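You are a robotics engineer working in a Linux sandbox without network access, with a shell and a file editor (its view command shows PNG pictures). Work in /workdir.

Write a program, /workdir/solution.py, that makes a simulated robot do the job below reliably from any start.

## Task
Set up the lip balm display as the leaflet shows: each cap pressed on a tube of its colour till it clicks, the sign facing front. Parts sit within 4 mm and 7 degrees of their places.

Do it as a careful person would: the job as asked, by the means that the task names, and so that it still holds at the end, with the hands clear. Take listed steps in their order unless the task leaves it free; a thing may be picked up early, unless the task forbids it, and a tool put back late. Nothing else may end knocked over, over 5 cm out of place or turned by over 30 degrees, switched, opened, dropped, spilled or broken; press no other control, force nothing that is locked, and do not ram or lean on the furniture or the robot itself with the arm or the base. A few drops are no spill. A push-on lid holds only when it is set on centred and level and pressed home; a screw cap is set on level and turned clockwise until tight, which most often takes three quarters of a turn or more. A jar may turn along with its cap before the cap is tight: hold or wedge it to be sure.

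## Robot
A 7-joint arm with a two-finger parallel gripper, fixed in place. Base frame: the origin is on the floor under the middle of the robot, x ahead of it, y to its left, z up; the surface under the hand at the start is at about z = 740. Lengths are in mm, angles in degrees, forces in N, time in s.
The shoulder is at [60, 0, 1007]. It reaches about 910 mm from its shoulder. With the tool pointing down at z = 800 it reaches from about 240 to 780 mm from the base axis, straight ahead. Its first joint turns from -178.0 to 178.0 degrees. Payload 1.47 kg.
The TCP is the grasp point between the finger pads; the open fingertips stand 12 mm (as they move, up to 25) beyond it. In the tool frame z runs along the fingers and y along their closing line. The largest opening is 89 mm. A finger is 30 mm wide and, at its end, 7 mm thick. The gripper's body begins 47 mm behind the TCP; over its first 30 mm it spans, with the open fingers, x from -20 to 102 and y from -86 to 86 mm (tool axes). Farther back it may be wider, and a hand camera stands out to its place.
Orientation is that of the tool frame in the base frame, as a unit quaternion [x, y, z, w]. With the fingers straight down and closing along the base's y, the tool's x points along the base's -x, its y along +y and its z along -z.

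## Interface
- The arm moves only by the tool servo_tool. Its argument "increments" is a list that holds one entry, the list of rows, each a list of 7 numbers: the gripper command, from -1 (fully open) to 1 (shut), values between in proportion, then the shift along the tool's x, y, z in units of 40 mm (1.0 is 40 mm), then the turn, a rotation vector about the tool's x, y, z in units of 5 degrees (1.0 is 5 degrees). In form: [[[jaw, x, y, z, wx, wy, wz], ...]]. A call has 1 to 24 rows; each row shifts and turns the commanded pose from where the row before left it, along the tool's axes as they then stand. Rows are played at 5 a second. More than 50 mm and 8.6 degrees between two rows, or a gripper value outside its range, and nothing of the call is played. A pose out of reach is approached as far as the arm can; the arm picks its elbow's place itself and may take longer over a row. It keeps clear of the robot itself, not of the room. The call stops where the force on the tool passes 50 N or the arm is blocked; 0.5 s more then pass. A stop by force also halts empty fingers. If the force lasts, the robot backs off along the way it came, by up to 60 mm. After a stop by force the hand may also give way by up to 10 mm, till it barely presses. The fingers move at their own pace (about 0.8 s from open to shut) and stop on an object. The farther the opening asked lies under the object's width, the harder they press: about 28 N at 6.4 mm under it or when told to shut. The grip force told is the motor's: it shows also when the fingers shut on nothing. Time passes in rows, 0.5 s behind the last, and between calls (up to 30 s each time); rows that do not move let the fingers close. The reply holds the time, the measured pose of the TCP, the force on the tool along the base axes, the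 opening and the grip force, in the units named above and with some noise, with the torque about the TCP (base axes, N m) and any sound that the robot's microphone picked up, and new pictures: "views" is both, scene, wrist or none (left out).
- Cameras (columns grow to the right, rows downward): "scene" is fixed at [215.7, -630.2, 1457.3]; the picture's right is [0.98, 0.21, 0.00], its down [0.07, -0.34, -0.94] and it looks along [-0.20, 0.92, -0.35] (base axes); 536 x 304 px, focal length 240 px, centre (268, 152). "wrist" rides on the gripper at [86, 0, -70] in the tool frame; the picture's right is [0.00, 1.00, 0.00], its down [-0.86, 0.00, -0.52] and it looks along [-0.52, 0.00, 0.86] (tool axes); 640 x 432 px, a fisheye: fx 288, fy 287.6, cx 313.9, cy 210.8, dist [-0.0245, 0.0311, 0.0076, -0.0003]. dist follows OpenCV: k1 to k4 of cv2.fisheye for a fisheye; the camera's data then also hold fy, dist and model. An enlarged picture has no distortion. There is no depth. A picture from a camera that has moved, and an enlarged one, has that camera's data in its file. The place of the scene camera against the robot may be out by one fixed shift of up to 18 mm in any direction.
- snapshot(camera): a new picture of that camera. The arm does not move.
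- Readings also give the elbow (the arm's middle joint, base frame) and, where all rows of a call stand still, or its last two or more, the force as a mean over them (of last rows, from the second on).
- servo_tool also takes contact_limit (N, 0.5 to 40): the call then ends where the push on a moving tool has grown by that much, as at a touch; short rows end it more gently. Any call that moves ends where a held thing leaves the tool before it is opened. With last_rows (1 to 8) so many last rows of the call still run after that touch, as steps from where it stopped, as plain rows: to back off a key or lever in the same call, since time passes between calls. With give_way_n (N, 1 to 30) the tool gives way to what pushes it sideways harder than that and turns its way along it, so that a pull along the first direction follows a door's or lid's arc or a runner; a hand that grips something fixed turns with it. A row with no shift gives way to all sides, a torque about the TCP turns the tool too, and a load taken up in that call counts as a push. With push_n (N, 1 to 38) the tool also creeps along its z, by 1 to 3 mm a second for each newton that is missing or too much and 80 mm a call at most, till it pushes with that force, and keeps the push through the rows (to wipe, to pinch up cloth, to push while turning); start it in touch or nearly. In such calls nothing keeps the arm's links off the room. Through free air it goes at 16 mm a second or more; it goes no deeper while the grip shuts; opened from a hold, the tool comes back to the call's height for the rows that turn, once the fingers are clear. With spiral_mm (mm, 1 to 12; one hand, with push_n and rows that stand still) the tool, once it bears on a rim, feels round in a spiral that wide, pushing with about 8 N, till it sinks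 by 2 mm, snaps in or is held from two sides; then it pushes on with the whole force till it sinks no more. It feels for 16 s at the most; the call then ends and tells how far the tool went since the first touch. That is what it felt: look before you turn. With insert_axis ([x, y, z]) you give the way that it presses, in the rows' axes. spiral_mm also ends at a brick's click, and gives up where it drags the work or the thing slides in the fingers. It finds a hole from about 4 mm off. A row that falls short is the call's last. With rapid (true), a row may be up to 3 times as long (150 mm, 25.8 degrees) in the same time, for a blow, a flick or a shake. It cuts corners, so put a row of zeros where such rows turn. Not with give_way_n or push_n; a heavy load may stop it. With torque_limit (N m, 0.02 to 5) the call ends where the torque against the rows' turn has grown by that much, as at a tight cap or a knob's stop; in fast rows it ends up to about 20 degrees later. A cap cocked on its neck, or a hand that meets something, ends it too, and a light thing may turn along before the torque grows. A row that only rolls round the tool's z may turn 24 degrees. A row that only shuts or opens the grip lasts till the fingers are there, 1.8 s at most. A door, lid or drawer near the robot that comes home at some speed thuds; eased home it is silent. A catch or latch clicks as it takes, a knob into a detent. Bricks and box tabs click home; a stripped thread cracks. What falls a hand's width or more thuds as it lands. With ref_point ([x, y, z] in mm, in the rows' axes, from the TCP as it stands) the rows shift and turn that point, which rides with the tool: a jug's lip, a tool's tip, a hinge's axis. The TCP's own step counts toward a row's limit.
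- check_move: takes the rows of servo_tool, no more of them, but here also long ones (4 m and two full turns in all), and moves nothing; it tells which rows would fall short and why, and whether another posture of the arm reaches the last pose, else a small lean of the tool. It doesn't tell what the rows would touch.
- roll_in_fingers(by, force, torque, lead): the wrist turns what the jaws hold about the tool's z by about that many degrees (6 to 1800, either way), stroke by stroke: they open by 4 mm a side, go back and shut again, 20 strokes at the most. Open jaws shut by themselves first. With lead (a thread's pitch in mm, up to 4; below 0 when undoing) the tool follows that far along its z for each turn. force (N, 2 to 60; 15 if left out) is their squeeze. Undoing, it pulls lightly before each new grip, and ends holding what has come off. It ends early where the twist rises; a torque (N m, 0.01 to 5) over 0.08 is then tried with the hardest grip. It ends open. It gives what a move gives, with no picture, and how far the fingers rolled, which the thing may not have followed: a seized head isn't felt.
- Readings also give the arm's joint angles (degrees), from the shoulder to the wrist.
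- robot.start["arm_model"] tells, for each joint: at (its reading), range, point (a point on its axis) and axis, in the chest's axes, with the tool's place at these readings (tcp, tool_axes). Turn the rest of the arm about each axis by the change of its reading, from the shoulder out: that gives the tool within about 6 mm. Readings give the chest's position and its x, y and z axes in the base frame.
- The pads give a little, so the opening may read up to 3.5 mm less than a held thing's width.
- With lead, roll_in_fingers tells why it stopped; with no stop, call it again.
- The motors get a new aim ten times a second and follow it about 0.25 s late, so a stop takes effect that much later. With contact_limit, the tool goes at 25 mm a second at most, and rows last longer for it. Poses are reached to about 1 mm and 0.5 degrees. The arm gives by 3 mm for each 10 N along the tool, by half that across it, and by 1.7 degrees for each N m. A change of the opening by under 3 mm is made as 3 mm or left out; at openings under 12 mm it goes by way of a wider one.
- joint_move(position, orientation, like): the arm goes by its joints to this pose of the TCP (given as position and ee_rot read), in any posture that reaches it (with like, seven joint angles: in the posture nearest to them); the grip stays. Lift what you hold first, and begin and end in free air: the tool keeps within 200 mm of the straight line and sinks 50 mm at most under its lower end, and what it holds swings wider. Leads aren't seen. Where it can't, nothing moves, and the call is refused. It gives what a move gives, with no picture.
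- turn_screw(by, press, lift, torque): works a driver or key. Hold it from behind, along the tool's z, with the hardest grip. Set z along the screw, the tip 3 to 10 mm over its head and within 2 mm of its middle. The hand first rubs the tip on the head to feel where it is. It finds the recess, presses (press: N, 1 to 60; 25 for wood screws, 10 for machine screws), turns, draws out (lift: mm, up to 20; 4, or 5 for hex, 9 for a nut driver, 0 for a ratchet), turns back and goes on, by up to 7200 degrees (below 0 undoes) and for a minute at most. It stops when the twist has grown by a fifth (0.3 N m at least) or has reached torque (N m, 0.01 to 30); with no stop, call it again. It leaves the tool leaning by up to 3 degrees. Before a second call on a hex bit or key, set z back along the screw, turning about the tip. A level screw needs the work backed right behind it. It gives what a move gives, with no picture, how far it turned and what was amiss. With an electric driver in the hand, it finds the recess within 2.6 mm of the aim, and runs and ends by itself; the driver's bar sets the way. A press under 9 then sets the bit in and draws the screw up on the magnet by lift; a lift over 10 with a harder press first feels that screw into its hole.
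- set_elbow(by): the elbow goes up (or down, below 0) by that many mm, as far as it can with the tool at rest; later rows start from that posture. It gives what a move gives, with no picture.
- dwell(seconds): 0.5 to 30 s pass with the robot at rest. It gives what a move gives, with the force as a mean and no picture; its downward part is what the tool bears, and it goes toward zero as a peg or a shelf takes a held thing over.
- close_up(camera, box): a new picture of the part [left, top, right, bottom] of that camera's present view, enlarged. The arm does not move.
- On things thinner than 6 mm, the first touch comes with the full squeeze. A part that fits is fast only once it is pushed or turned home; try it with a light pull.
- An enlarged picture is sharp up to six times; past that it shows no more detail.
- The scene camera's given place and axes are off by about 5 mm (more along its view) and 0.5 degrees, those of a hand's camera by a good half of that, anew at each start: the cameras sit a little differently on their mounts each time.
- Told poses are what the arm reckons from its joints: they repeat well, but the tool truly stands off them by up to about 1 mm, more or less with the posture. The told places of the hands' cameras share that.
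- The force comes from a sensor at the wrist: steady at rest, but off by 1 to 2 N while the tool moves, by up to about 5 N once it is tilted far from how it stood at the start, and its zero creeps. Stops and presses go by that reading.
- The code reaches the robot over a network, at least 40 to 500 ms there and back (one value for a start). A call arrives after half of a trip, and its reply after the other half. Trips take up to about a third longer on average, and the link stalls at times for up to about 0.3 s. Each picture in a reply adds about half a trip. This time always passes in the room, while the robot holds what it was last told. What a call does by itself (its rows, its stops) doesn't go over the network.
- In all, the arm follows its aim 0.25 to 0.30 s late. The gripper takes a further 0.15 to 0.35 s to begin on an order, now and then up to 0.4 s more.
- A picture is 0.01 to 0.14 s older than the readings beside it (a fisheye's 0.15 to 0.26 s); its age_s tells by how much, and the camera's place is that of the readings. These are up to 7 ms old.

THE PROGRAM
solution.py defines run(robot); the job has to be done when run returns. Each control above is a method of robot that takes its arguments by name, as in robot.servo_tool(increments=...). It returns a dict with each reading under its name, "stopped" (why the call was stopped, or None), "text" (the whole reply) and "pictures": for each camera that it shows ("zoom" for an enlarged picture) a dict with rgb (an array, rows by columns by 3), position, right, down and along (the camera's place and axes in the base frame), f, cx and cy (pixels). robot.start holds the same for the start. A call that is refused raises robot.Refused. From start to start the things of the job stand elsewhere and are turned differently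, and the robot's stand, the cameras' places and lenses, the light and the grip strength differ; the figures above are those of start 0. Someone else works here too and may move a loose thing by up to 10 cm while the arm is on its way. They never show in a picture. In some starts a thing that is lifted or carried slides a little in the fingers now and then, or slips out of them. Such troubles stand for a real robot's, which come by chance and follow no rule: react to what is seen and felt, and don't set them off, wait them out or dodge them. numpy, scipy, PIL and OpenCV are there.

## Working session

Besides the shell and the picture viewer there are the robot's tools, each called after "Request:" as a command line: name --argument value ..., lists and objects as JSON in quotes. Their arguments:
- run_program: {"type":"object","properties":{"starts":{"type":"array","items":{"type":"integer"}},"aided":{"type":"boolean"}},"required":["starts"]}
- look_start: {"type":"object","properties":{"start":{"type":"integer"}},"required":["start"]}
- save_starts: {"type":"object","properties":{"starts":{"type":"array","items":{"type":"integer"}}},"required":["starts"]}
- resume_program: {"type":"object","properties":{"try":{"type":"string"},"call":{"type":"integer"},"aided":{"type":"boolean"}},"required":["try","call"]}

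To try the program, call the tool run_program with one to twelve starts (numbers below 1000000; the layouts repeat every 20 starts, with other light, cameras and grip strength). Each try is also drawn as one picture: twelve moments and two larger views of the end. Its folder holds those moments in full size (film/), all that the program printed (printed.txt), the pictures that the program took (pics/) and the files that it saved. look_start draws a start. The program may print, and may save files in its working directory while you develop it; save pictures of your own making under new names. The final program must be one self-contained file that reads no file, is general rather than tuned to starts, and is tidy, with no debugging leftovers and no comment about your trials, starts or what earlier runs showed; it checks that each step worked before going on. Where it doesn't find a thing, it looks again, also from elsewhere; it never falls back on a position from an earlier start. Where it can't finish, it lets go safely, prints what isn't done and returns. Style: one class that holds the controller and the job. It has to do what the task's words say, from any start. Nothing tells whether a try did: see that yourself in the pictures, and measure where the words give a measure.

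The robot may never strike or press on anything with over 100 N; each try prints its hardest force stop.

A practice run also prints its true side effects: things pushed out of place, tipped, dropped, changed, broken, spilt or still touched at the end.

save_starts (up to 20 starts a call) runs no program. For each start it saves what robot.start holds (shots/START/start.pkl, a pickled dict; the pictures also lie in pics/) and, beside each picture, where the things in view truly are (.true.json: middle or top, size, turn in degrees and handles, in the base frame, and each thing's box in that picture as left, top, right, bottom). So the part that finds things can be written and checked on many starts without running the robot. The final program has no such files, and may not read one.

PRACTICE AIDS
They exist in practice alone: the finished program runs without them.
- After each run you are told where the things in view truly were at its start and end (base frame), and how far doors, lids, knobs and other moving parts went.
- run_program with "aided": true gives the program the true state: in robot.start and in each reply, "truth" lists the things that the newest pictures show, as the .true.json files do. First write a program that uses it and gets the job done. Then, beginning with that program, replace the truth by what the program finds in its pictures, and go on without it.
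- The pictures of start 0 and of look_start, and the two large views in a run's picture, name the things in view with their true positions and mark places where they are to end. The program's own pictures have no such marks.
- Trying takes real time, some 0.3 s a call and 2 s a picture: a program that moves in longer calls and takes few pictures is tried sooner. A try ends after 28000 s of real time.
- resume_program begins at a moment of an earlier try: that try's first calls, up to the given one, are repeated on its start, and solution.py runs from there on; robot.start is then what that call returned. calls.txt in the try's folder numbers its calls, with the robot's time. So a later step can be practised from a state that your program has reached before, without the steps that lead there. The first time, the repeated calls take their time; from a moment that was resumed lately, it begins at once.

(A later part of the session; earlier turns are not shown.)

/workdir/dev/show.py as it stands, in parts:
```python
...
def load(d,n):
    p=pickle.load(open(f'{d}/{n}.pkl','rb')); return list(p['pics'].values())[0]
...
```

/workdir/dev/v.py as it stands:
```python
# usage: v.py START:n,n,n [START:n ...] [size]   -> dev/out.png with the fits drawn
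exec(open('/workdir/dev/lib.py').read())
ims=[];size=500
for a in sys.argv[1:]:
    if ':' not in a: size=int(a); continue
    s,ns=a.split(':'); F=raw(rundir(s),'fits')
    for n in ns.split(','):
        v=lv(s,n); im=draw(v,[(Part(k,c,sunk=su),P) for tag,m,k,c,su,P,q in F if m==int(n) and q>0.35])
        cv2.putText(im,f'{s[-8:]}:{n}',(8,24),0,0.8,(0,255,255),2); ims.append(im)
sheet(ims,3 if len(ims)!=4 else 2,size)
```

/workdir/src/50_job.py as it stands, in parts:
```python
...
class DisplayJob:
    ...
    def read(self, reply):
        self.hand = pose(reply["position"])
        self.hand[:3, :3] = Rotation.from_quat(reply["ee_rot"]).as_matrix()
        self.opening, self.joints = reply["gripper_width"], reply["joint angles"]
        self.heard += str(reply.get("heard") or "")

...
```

Request:
run_program --starts '[40,41,42,43]' --aided true

```text
start 40: the program ran to its end; ended at 419 s after 301 calls; force stops 0; side effects: none; picture: runs/021_start40/film.png
truly, at the start (base frame, mm): display stand middle [365.0, 326.0, 766.0], turned -143.0 degrees; mint lip balm middle [205.0, 370.0, 776.0], turned -90.0 degrees; rose lip balm middle [140.0, 349.0, 776.0], turned -65.0 degrees; honey lip balm middle [190.0, 436.0, 776.0], turned -40.0 degrees; mint lip balm middle [180.0, 326.0, 776.0], turned -15.0 degrees; rose lip balm middle [230.0, 413.0, 776.0], turned 10.0 degrees; honey lip balm middle [165.0, 392.0, 776.0], turned 35.0 degrees; sign post middle [543.0, 265.0, 806.0], turned -42.0 degrees; sign post middle [588.0, 225.0, 806.0], turned -132.0 degrees; display sign middle [590.0, 272.0, 781.0], turned -42.0 degrees; balm cap middle [385.0, 122.0, 757.0], turned 131.0 degrees; balm cap middle [490.0, 154.0, 757.0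], turned 131.0 degrees; balm cap middle [452.0, 121.0, 757.0], turned 131.0 degrees; balm cap middle [460.0, 188.0, 757.0], turned 131.0 degrees; balm cap middle [420.0, 170.0, 757.0], turned -45.0 degrees; balm cap middle [400.0, 91.0, 757.0], turned 29.0 degrees
truly, at the end (base frame, mm): display stand middle [365.0, 326.0, 766.0], turned -143.0 degrees; mint lip balm middle [205.0, 370.0, 776.0], turned -90.0 degrees; rose lip balm middle [140.0, 349.0, 776.0], turned -65.0 degrees; honey lip balm middle [190.0, 436.0, 776.0], turned -40.0 degrees; mint lip balm middle [402.0, 352.0, 803.0], turned -43.0 degrees; rose lip balm middle [230.0, 413.0, 776.0], turned 10.0 degrees; honey lip balm middle [165.0, 392.0, 776.0], turned 35.0 degrees; sign post middle [543.0, 265.0, 806.0], turned -42.0 degrees; sign post middle [588.0, 225.0, 806.0], turned -132.0 degrees; display sign middle [590.0, 272.0, 781.0], turned -42.0 degrees; balm cap middle [458.0, 149.0, 757.0], turned 45.0 degrees; balm cap middle [490.0, 154.0, 757.0], turned 131.0 degrees; balm cap middle [452.0, 120.0, 757.0], turned 132.0 degrees; balm cap middle [460.0, 188.0, 757.0], turned 131.0 degrees; balm cap middle [420.0, 170.0, 757.0], turned -45.0 degrees; balm cap middle [400.0, 91.0, 757.0], turned 29.0 degrees
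mint tube of the back row: dropped on purpose
mint cap of the back row: dropped on purpose
mint cap of the back row: the cap can't be gripped where it is
mint cap of the back row: the cap can't be gripped where it is
mint cap of the back row: the cap can't be gripped where it is
mint cap of the back row: the cap can't be gripped where it is
mint cap of the back row: the cap can't be gripped where it is
FAILED mint cap of the back row

start 41: the program ran to its end; ended at 1129 s after 662 calls; force stops 0; side effects: balm cap on the floor; picture: runs/021_start41/film.png
truly, at the start (base frame, mm): display stand middle [489.0, -182.0, 766.0], turned 66.0 degrees; mint lip balm middle [523.0, 14.0, 776.0], turned -173.0 degrees; rose lip balm middle [495.0, 76.0, 776.0], turned -148.0 degrees; honey lip balm middle [587.0, 37.0, 776.0], turned -123.0 degrees; mint lip balm middle [477.0, 33.0, 776.0], turned -98.0 degrees; rose lip balm middle [570.0, -6.0, 776.0], turned -73.0 degrees; honey lip balm middle [541.0, 56.0, 776.0], turned -48.0 degrees; sign post middle [514.0, -381.0, 806.0], turned -76.0 degrees; sign post middle [528.0, -440.0, 806.0], turned -166.0 degrees; display sign middle [556.0, -402.0, 781.0], turned -76.0 degrees; balm cap middle [323.0, -354.0, 757.0], turned 81.0 degrees; balm cap middle [430.0, -410.0, 757.0], turned 62.0 degrees; balm cap middle [366.0, -407.0, 757.0], turned 81.0 degrees; balm cap middle [422.0, -370.0, 757.0], turned 81.0 degrees; balm cap middle [373.0, -362.0, 757.0], turned 81.0 degrees; balm cap middle [316.0, -400.0, 757.0], turned 81.0 degrees
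truly, at the end (base frame, mm): display stand middle [489.0, -182.0, 766.0], turned 66.0 degrees; mint lip balm middle [523.0, 14.0, 776.0], turned -173.0 degrees; rose lip balm middle [495.0, 76.0, 776.0], turned -148.0 degrees; honey lip balm middle [587.0, 37.0, 776.0], turned -123.0 degrees; mint lip balm middle [470.0, -222.0, 803.0], turned -145.0 degrees; rose lip balm middle [570.0, -6.0, 776.0], turned -73.0 degrees; honey lip balm middle [541.0, 56.0, 776.0], turned -48.0 degrees; sign post middle [514.0, -381.0, 806.0], turned -76.0 degrees; sign post middle [528.0, -440.0, 806.0], turned -166.0 degrees; display sign middle [556.0, -402.0, 781.0], turned -76.0 degrees; balm cap middle [430.0, -410.0, 757.0], turned 62.0 degrees; balm cap middle [366.0, -407.0, 757.0], turned 81.0 degrees; balm cap middle [422.0, -370.0, 757.0], turned 81.0 degrees; balm cap middle [373.0, -362.0, 757.0], turned 81.0 degrees; balm cap middle [316.0, -400.0, 757.0], turned 81.0 degrees; cap board middle [369.0, -385.0, 746.0], turned -99.0 degrees
mint tube of the back row: dropped on purpose
mint cap of the back row: dropped on purpose
mint cap of the back row: the cap is not where it was
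mint cap of the back row: the cap is not where it was
mint cap of the back row: the cap is not where it was
mint cap of the back row: the cap is not where it was
mint cap of the back row: the cap is not where it was
FAILED mint cap of the back row

start 42: the program ran to its end; ended at 571 s after 366 calls; force stops 0; side effects: none; picture: runs/021_start42/film.png
truly, at the start (base frame, mm): display stand middle [520.0, 234.0, 766.0], turned -46.0 degrees; mint lip balm middle [348.0, 297.0, 776.0], turned -131.0 degrees; rose lip balm middle [286.0, 324.0, 776.0], turned -106.0 degrees; honey lip balm middle [381.0, 357.0, 776.0], turned -81.0 degrees; mint lip balm middle [301.0, 281.0, 776.0], turned -56.0 degrees; rose lip balm middle [396.0, 313.0, 776.0], turned -31.0 degrees; honey lip balm middle [333.0, 341.0, 776.0], turned -6.0 degrees; sign post middle [701.0, 168.0, 806.0], turned -60.0 degrees; sign post middle [731.0, 116.0, 806.0], turned -150.0 degrees; display sign middle [748.0, 160.0, 781.0], turned -60.0 degrees; balm cap middle [511.0, 76.0, 748.0], turned 102.0 degrees; balm cap middle [658.0, 34.0, 757.0], turned 118.0 degrees; balm cap middle [614.0, 10.0, 757.0], turned 118.0 degrees; balm cap middle [637.0, 74.0, 757.0], turned 118.0 degrees; balm cap middle [593.0, 50.0, 757.0], turned 118.0 degrees; balm cap middle [570.0, -14.0, 757.0], turned 118.0 degrees
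truly, at the end (base frame, mm): display stand middle [520.0, 234.0, 766.0], turned -46.0 degrees; mint lip balm middle [348.0, 297.0, 776.0], turned -131.0 degrees; rose lip balm middle [286.0, 324.0, 776.0], turned -106.0 degrees; honey lip balm middle [381.0, 357.0, 776.0], turned -81.0 degrees; mint lip balm middle [436.0, 323.0, 748.0], turned 169.0 degrees; rose lip balm middle [396.0, 313.0, 776.0], turned -31.0 degrees; honey lip balm middle [333.0, 341.0, 776.0], turned -6.0 degrees; sign post middle [701.0, 168.0, 806.0], turned -60.0 degrees; sign post middle [731.0, 116.0, 806.0], turned -150.0 degrees; display sign middle [748.0, 160.0, 781.0], turned -60.0 degrees; balm cap middle [511.0, 76.0, 748.0], turned 102.0 degrees; balm cap middle [658.0, 34.0, 757.0], turned 118.0 degrees; balm cap middle [614.0, 10.0, 757.0], turned 118.0 degrees; balm cap middle [637.0, 74.0, 757.0], turned 118.0 degrees; balm cap middle [593.0, 50.0, 757.0], turned 118.0 degrees; balm cap middle [570.0, -14.0, 757.0], turned 118.0 degrees
mint tube of the back row: dropped on purpose
mint tube of the back row: the tube can't be gripped where it is
mint tube of the back row: the tube can't be gripped where it is
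mint tube of the back row: the tube can't be gripped where it is
mint tube of the back row: the tube can't be gripped where it is
mint tube of the back row: the tube can't be gripped where it is
FAILED mint tube of the back row

start 43: the program ran to its end; ended at 577 s after 382 calls; force stops 0; side effects: none; picture: runs/021_start43/film.png
truly, at the start (base frame, mm): display stand middle [481.0, 425.0, 766.0], turned -28.0 degrees; mint lip balm middle [279.0, 496.0, 776.0], turned -83.0 degrees; rose lip balm middle [217.0, 468.0, 776.0], turned -58.0 degrees; honey lip balm middle [257.0, 560.0, 776.0], turned -33.0 degrees; mint lip balm middle [260.0, 450.0, 776.0], turned -8.0 degrees; rose lip balm middle [299.0, 541.0, 776.0], turned 17.0 degrees; honey lip balm middle [237.0, 514.0, 776.0], turned 42.0 degrees; sign post middle [664.0, 341.0, 806.0], turned -59.0 degrees; sign post middle [695.0, 290.0, 806.0], turned -149.0 degrees; display sign middle [711.0, 334.0, 781.0], turned -59.0 degrees; balm cap middle [462.0, 203.0, 757.0], turned 133.0 degrees; balm cap middle [566.0, 238.0, 757.0], turned 133.0 degrees; balm cap middle [530.0, 203.0, 757.0], turned 133.0 degrees; balm cap middle [513.0, 271.0, 757.0], turned 45.0 degrees; balm cap middle [498.0, 237.0, 757.0], turned 133.0 degrees; balm cap middle [493.0, 169.0, 757.0], turned 133.0 degrees
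truly, at the end (base frame, mm): display stand middle [481.0, 425.0, 766.0], turned -28.0 degrees; mint lip balm middle [279.0, 496.0, 776.0], turned -83.0 degrees; rose lip balm middle [217.0, 468.0, 776.0], turned -58.0 degrees; mint lip balm middle [314.0, 490.0, 748.0], turned -22.0 degrees; rose lip balm middle [299.0, 541.0, 776.0], turned 17.0 degrees; honey lip balm middle [237.0, 514.0, 776.0], turned 42.0 degrees; sign post middle [664.0, 341.0, 806.0], turned -59.0 degrees; sign post middle [695.0, 290.0, 806.0], turned -149.0 degrees; display sign middle [711.0, 334.0, 781.0], turned -59.0 degrees; balm cap middle [462.0, 203.0, 757.0], turned 133.0 degrees; balm cap middle [530.0, 203.0, 757.0], turned 133.0 degrees; balm cap middle [513.0, 271.0, 757.0], turned 45.0 degrees; balm cap middle [498.0, 237.0, 757.0], turned 133.0 degrees; balm cap middle [493.0, 169.0, 757.0], turned 133.0 degrees; pouring block middle [258.0, 505.0, 750.0], turned -23.0 degrees; pale rail middle [127.0, 643.0, 747.0], turned -40.0 degrees
mint tube of the back row: dropped on purpose
mint tube of the back row: the tube can't be gripped where it is
mint tube of the back row: the tube can't be gripped where it is
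mint tube of the back row: the tube can't be gripped where it is
mint tube of the back row: a move fell short (out of reach)
mint tube of the back row: the tube can't be gripped where it is
FAILED mint tube of the back row
```

```bash
cd /workdir && for s in 40 41 42 43; do echo == $s; sed -n '/DROPPED/,$p' runs/021_start$s/log.txt | grep -v "loc v.*q 0.[0-6]" | grep -E "DROP|grip|!!|hollow|set_down|stand_up|move from|> pick" | cut -c1-170 | head -16; done; grep -n "can't be" -B6 runs/021_start40/log.txt | head -9 | cut -c1-170;  grep -n "not where" -B8 runs/021_start41/log.txt | head -10 | cut -c1-170; grep -n "can't be" -B6 runs/021_start42/log.txt | head -9 | cut -c1-170; grep -n "can't be" -B6 runs/021_start43/log.txt | head -9 | cut -c1-170
```

```text
== 40
[  71.2]   DROPPED mint tube of the back row [321.9 341.6 945.6] yaw 86.8 lean 179.9
[  71.2]   !! dropped on purpose
[ 103.4]   > pick tube  call 86
[ 103.4]     grip [244. 353. 800.] roll 92 pitch 12*1 strain 3.0
[ 109.3]     grip [244. 353. 800.] roll 92 pitch 12*1 strain 3.0
[ 134.1]   > pick cap  call 103
[ 139.6]     hollowness v58 1 -0.71
[ 142.2]     hollowness v59 1 -0.7
[ 153.8]   DROPPED mint cap of the back row [385.2 154.5 914.1] yaw -32.6 lean 160.2
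[ 153.8]   !! dropped on purpose
[ 184.3]   > pick cap  call 144
[ 190.7]     hollowness v82 1 0.71
[ 190.7]   > stand_up cap call 146
[ 200.8]     > pick cap  call 151
[ 206.4]       hollowness v85 1 0.44
[ 206.4]       !! the cap can't be gripped where it is
== 41
[ 191.2]   DROPPED mint tube of the back row [ 472.7 -130.9  944.5] yaw 11.9 lean 159.9
[ 191.2]   !! dropped on purpose
[ 320.4]   > pick tube  call 169
[ 320.4]     grip [ 458. -129.  852.] roll 5 pitch 0*0 strain 0.0
[ 328.7]     grip [ 457. -130.  852.] roll 6 pitch 0*0 strain 0.0
[ 354.1]   > pick cap  call 188
[ 359.5]     hollowness v124 1 -0.96
[ 362.4]     hollowness v125 1 -0.63
[ 375.2]   DROPPED mint cap of the back row [ 397.4 -287.8  914.9] yaw -39.0 lean 160.0
[ 375.2]   !! dropped on purpose
[ 489.4]   > stand_up cap call 287
[ 509.4]       !! the cap is not where it was
[ 509.4]     !! the cap is not where it was
[ 509.4]   !! the cap is not where it was
[ 668.0]   > stand_up cap call 382
[ 685.1]       !! the cap is not where it was
== 42
[ 102.4]   DROPPED mint tube of the back row [414.3 273.1 945.4] yaw 55.8 lean 159.8
[ 102.4]   !! dropped on purpose
[ 183.4]   > stand_up tube call 123
[ 199.3]     grip none
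[ 199.3]     > pick tube  call 128
[ 199.3]       grip none
[ 202.4]       grip none
[ 202.4]       !! the tube can't be gripped where it is
[ 202.4]     !! the tube can't be gripped where it is
[ 202.4]   !! the tube can't be gripped where it is
[ 254.1]   > stand_up tube call 174
[ 277.6]     grip none
[ 277.6]     > pick tube  call 179
[ 277.6]       grip none
[ 281.9]       grip none
[ 281.9]       !! the tube can't be gripped where it is
== 43
[ 101.1]   DROPPED mint tube of the back row [388.2 448.9 945.8] yaw 28.2 lean 179.8
[ 101.1]   !! dropped on purpose
[ 189.3]   > stand_up tube call 123
[ 203.9]     grip none
[ 203.9]     > pick tube  call 128
[ 203.9]       grip none
[ 208.1]       grip none
[ 208.1]       !! the tube can't be gripped where it is
[ 208.1]     !! the tube can't be gripped where it is
[ 208.1]   !! the tube can't be gripped where it is
[ 262.6]   > stand_up tube call 173
[ 280.3]     grip none
[ 280.3]     > pick tube  call 178
[ 280.3]       grip none
[ 284.3]       grip none
[ 284.3]       !! the tube can't be gripped where it is
634-[ 190.7]     > free_spots call 146
635-[ 190.7]       > lift_elbow call 146
636-[ 200.8]     > pick cap  call 151
637-[ 200.8]       > lift_elbow call 151
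638-[ 206.4]       loc v85 cap mint [456.5 148.6 748. ] yaw -4.4 lean 0.0 q 1.00 err [-1.5 -0.4 -0. ] tilt 180 yaw 45.0
639-[ 206.4]       hollowness v85 1 0.44
640:[ 206.4]       !! the cap can't be gripped where it is
641:[ 206.4]     !! the cap can't be gripped where it is
642:[ 206.4]   !! the cap can't be gripped where it is
1368-[ 489.4]   > stand_up cap call 287
1369-[ 489.4]     > free_spots call 287
1370-[ 489.4]       > lift_elbow call 287
1371-[ 498.9]       > lift_elbow call 290
1372-[ 506.5]     > look_at_ends cap call 293
1373-[ 509.4]       loc v202 cap mint [ 421.7 -365.3  748. ] yaw 111.9 lean 90.0 q 0.00 
1374-[ 509.4]       loc v202 cap mint [ 421. -367.  756.] yaw -105.9 lean 90.0 q 0.11 
1375-[ 509.4]       loc v202 cap mint [ -2.2  -8.7 768. ] yaw 75.9 lean 90.0 q 0.00 
1376:[ 509.4]       !! the cap is not where it was
1377:[ 509.4]     !! the cap is not where it was
596-[ 199.3]       grip none
597-[ 202.4]       loc v89 tube mint [428.9 292.1 747.6] yaw -101.8 lean 90.0 q 0.81 err [-0.7 -0.3 -0.4] tilt 90 yaw 169.0
598-[ 202.4]       loc v89 tube mint [440.6 288.4 767.7] yaw 78.6 lean 90.0 q 0.52 err [10.9 -4.  19.7] tilt 90 yaw 169.0
599-[ 202.4]       loc v89 tube mint [460.8 353.6 777.6] yaw 77.0 lean 90.0 q 0.49 err [17.7  0.2 29.6] tilt 90 yaw 169.0
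600-[ 202.4]       loc v89 tube mint [474.6 347.9 799.7] yaw -107.9 lean 90.0 q 0.45 err [29.  -4.9 51.7] tilt 90 yaw 169.0
601-[ 202.4]       grip none
602:[ 202.4]       !! the tube can't be gripped where it is
603:[ 202.4]     !! the tube can't be gripped where it is
604:[ 202.4]   !! the tube can't be gripped where it is
457-[ 203.9]     > pick tube  call 128
458-[ 203.9]       grip none
459-[ 203.9]       > lift_elbow call 128
460-[ 208.1]       loc v83 tube mint [302.2 461.5 747.7] yaw 68.0 lean 90.0 q 0.83 err [-0.1  0.5 -0.3] tilt 90 yaw -22.0
461-[ 208.1]       loc v83 tube mint [335.5 512.4 767.7] yaw -112.4 lean 90.0 q 0.73 err [ 9.6 -6.5 19.7] tilt 90 yaw -22.0
462-[ 208.1]       grip none
463:[ 208.1]       !! the tube can't be gripped where it is
464:[ 208.1]     !! the tube can't be gripped where it is
465:[ 208.1]   !! the tube can't be gripped where it is
```

```bash
cd /workdir && python dev/v.py 40:85 41:202 42:89 43:83 560
```

```text
(no output)
```

View /workdir/dev/out.png

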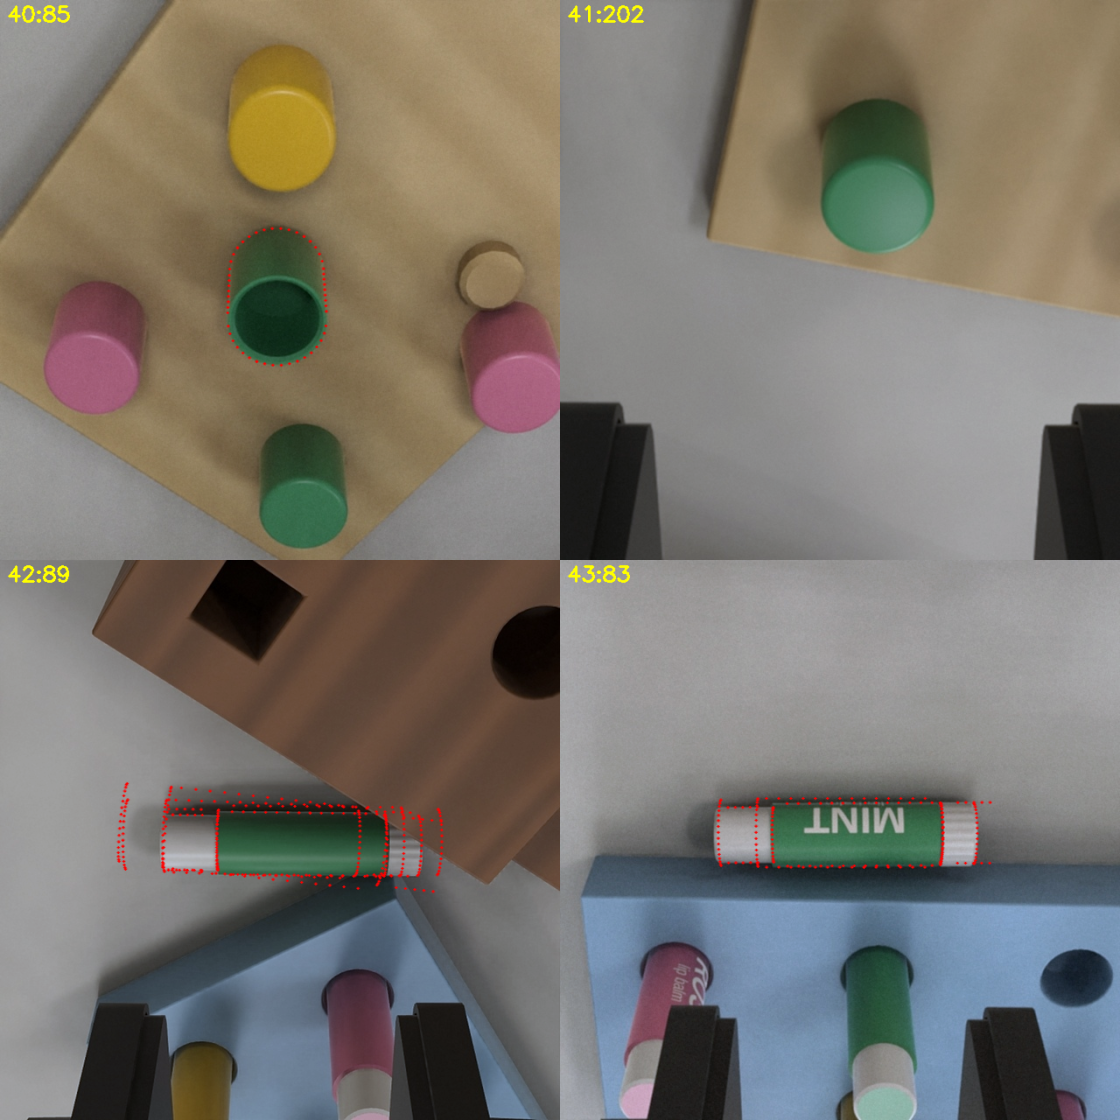

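```bash
cd /workdir && python - <<'EOF'
exec(open('/workdir/dev/lib.py').read())
seen={}
for d in glob.glob('runs/02[01]_*')+glob.glob('runs/018_*'):
    for f in sorted(glob.glob(d+'/v*.pkl'))[::3]:
        for t in pickle.load(open(f,'rb'))['truth']:
            seen.setdefault(t['name'],(d,t))
for k,v in seen.items(): print(k,v[0],{a:b for a,b in v[1].items() if a not in('box','name')})
EOF
grep -h "loc v" runs/021_start43/log.txt | sed -n 1,3p | cut -c1-100; python dev/v.py 43:10,11,12 520
```

```text
display stand runs/021_start43 {'centre': [481.0, 425.0, 766.0], 'size': [176.0, 140.0, 52.0], 'yaw': -28.0, 'tilt': 0, 'foot_top_z': [740.0, 792.0]}
mint lip balm runs/021_start43 {'centre': [279.0, 496.0, 776.0], 'size': [15.0, 15.0, 62.0], 'yaw': -83.0, 'tilt': 0, 'foot_top_z': [745.0, 807.0]}
rose lip balm runs/021_start43 {'centre': [217.0, 468.0, 776.0], 'size': [15.0, 15.0, 62.0], 'yaw': -58.0, 'tilt': 0, 'foot_top_z': [745.0, 807.0]}
honey lip balm runs/021_start43 {'centre': [257.0, 560.0, 776.0], 'size': [15.0, 15.0, 62.0], 'yaw': -33.0, 'tilt': 0, 'foot_top_z': [745.0, 807.0]}
sign post runs/021_start43 {'centre': [664.0, 341.0, 806.0], 'size': [14.0, 14.0, 125.0], 'yaw': -59.0, 'tilt': 0, 'foot_top_z': [744.0, 869.0]}
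display sign runs/021_start43 {'centre': [711.0, 334.0, 781.0], 'size': [132.0, 3.0, 70.0], 'yaw': -59.0, 'tilt': 4, 'foot_top_z': [746.0, 816.0]}
balm cap runs/021_start43 {'centre': [462.0, 203.0, 757.0], 'size': [17.0, 17.0, 18.0], 'yaw': 133.0, 'tilt': 0, 'foot_top_z': [748.0, 766.0]}
cap board runs/021_start43 {'centre': [514.0, 220.0, 746.0], 'size': [90.0, 144.0, 13.0], 'yaw': -47.0, 'tilt': 0, 'foot_top_z': [740.0, 753.0]}
pouring block runs/021_start43 {'centre': [258.0, 505.0, 750.0], 'size': [90.0, 144.0, 20.0], 'yaw': -23.0, 'tilt': 0, 'foot_top_z': [740.0, 760.0]}
pale rail runs/021_start41 {'centre': [395.0, 215.0, 747.0], 'size': [127.0, 25.0, 15.0], 'yaw': -85.0, 'tilt': 0, 'foot_top_z': [740.0, 755.0]}
leaflet runs/021_start41 {'centre': [768.0, -89.0, 873.0], 'size': [420.0, 193.0, 265.0], 'yaw': -96.0, 'tilt': 0, 'foot_top_z': [740.0, 1005.0]}
sign holder runs/021_start41 {'centre': [536.0, -407.0, 749.0], 'size': [150.0, 68.0, 18.0], 'yaw': -76.0, 'tilt': 0, 'foot_top_z': [740.0, 758.0]}
oat soap runs/021_start41 {'centre': [515.0, 215.0, 753.0], 'size': [80.0, 50.0, 26.0], 'yaw': -98.0, 'tilt': 0, 'foot_top_z': [740.0, 766.0]}
[   9.8]   loc v2 stand  [482.6 421.  740. ] yaw -28.5 lean 0.0 q 0.89 err [ 1.6 -4.  -0. ] tilt 0 y
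[  36.4]   loc v3 stand  [484.1 427.6 739.1] yaw -28.6 lean 0.3 q 0.96 err [ 3.2  2.5 -0.9] tilt 0 y
[  36.4]   loc v4 stand  [484.5 422.2 738.8] yaw -28.5 lean 0.5 q 0.93 err [ 3.3 -2.8 -1.2] tilt 0 y
```

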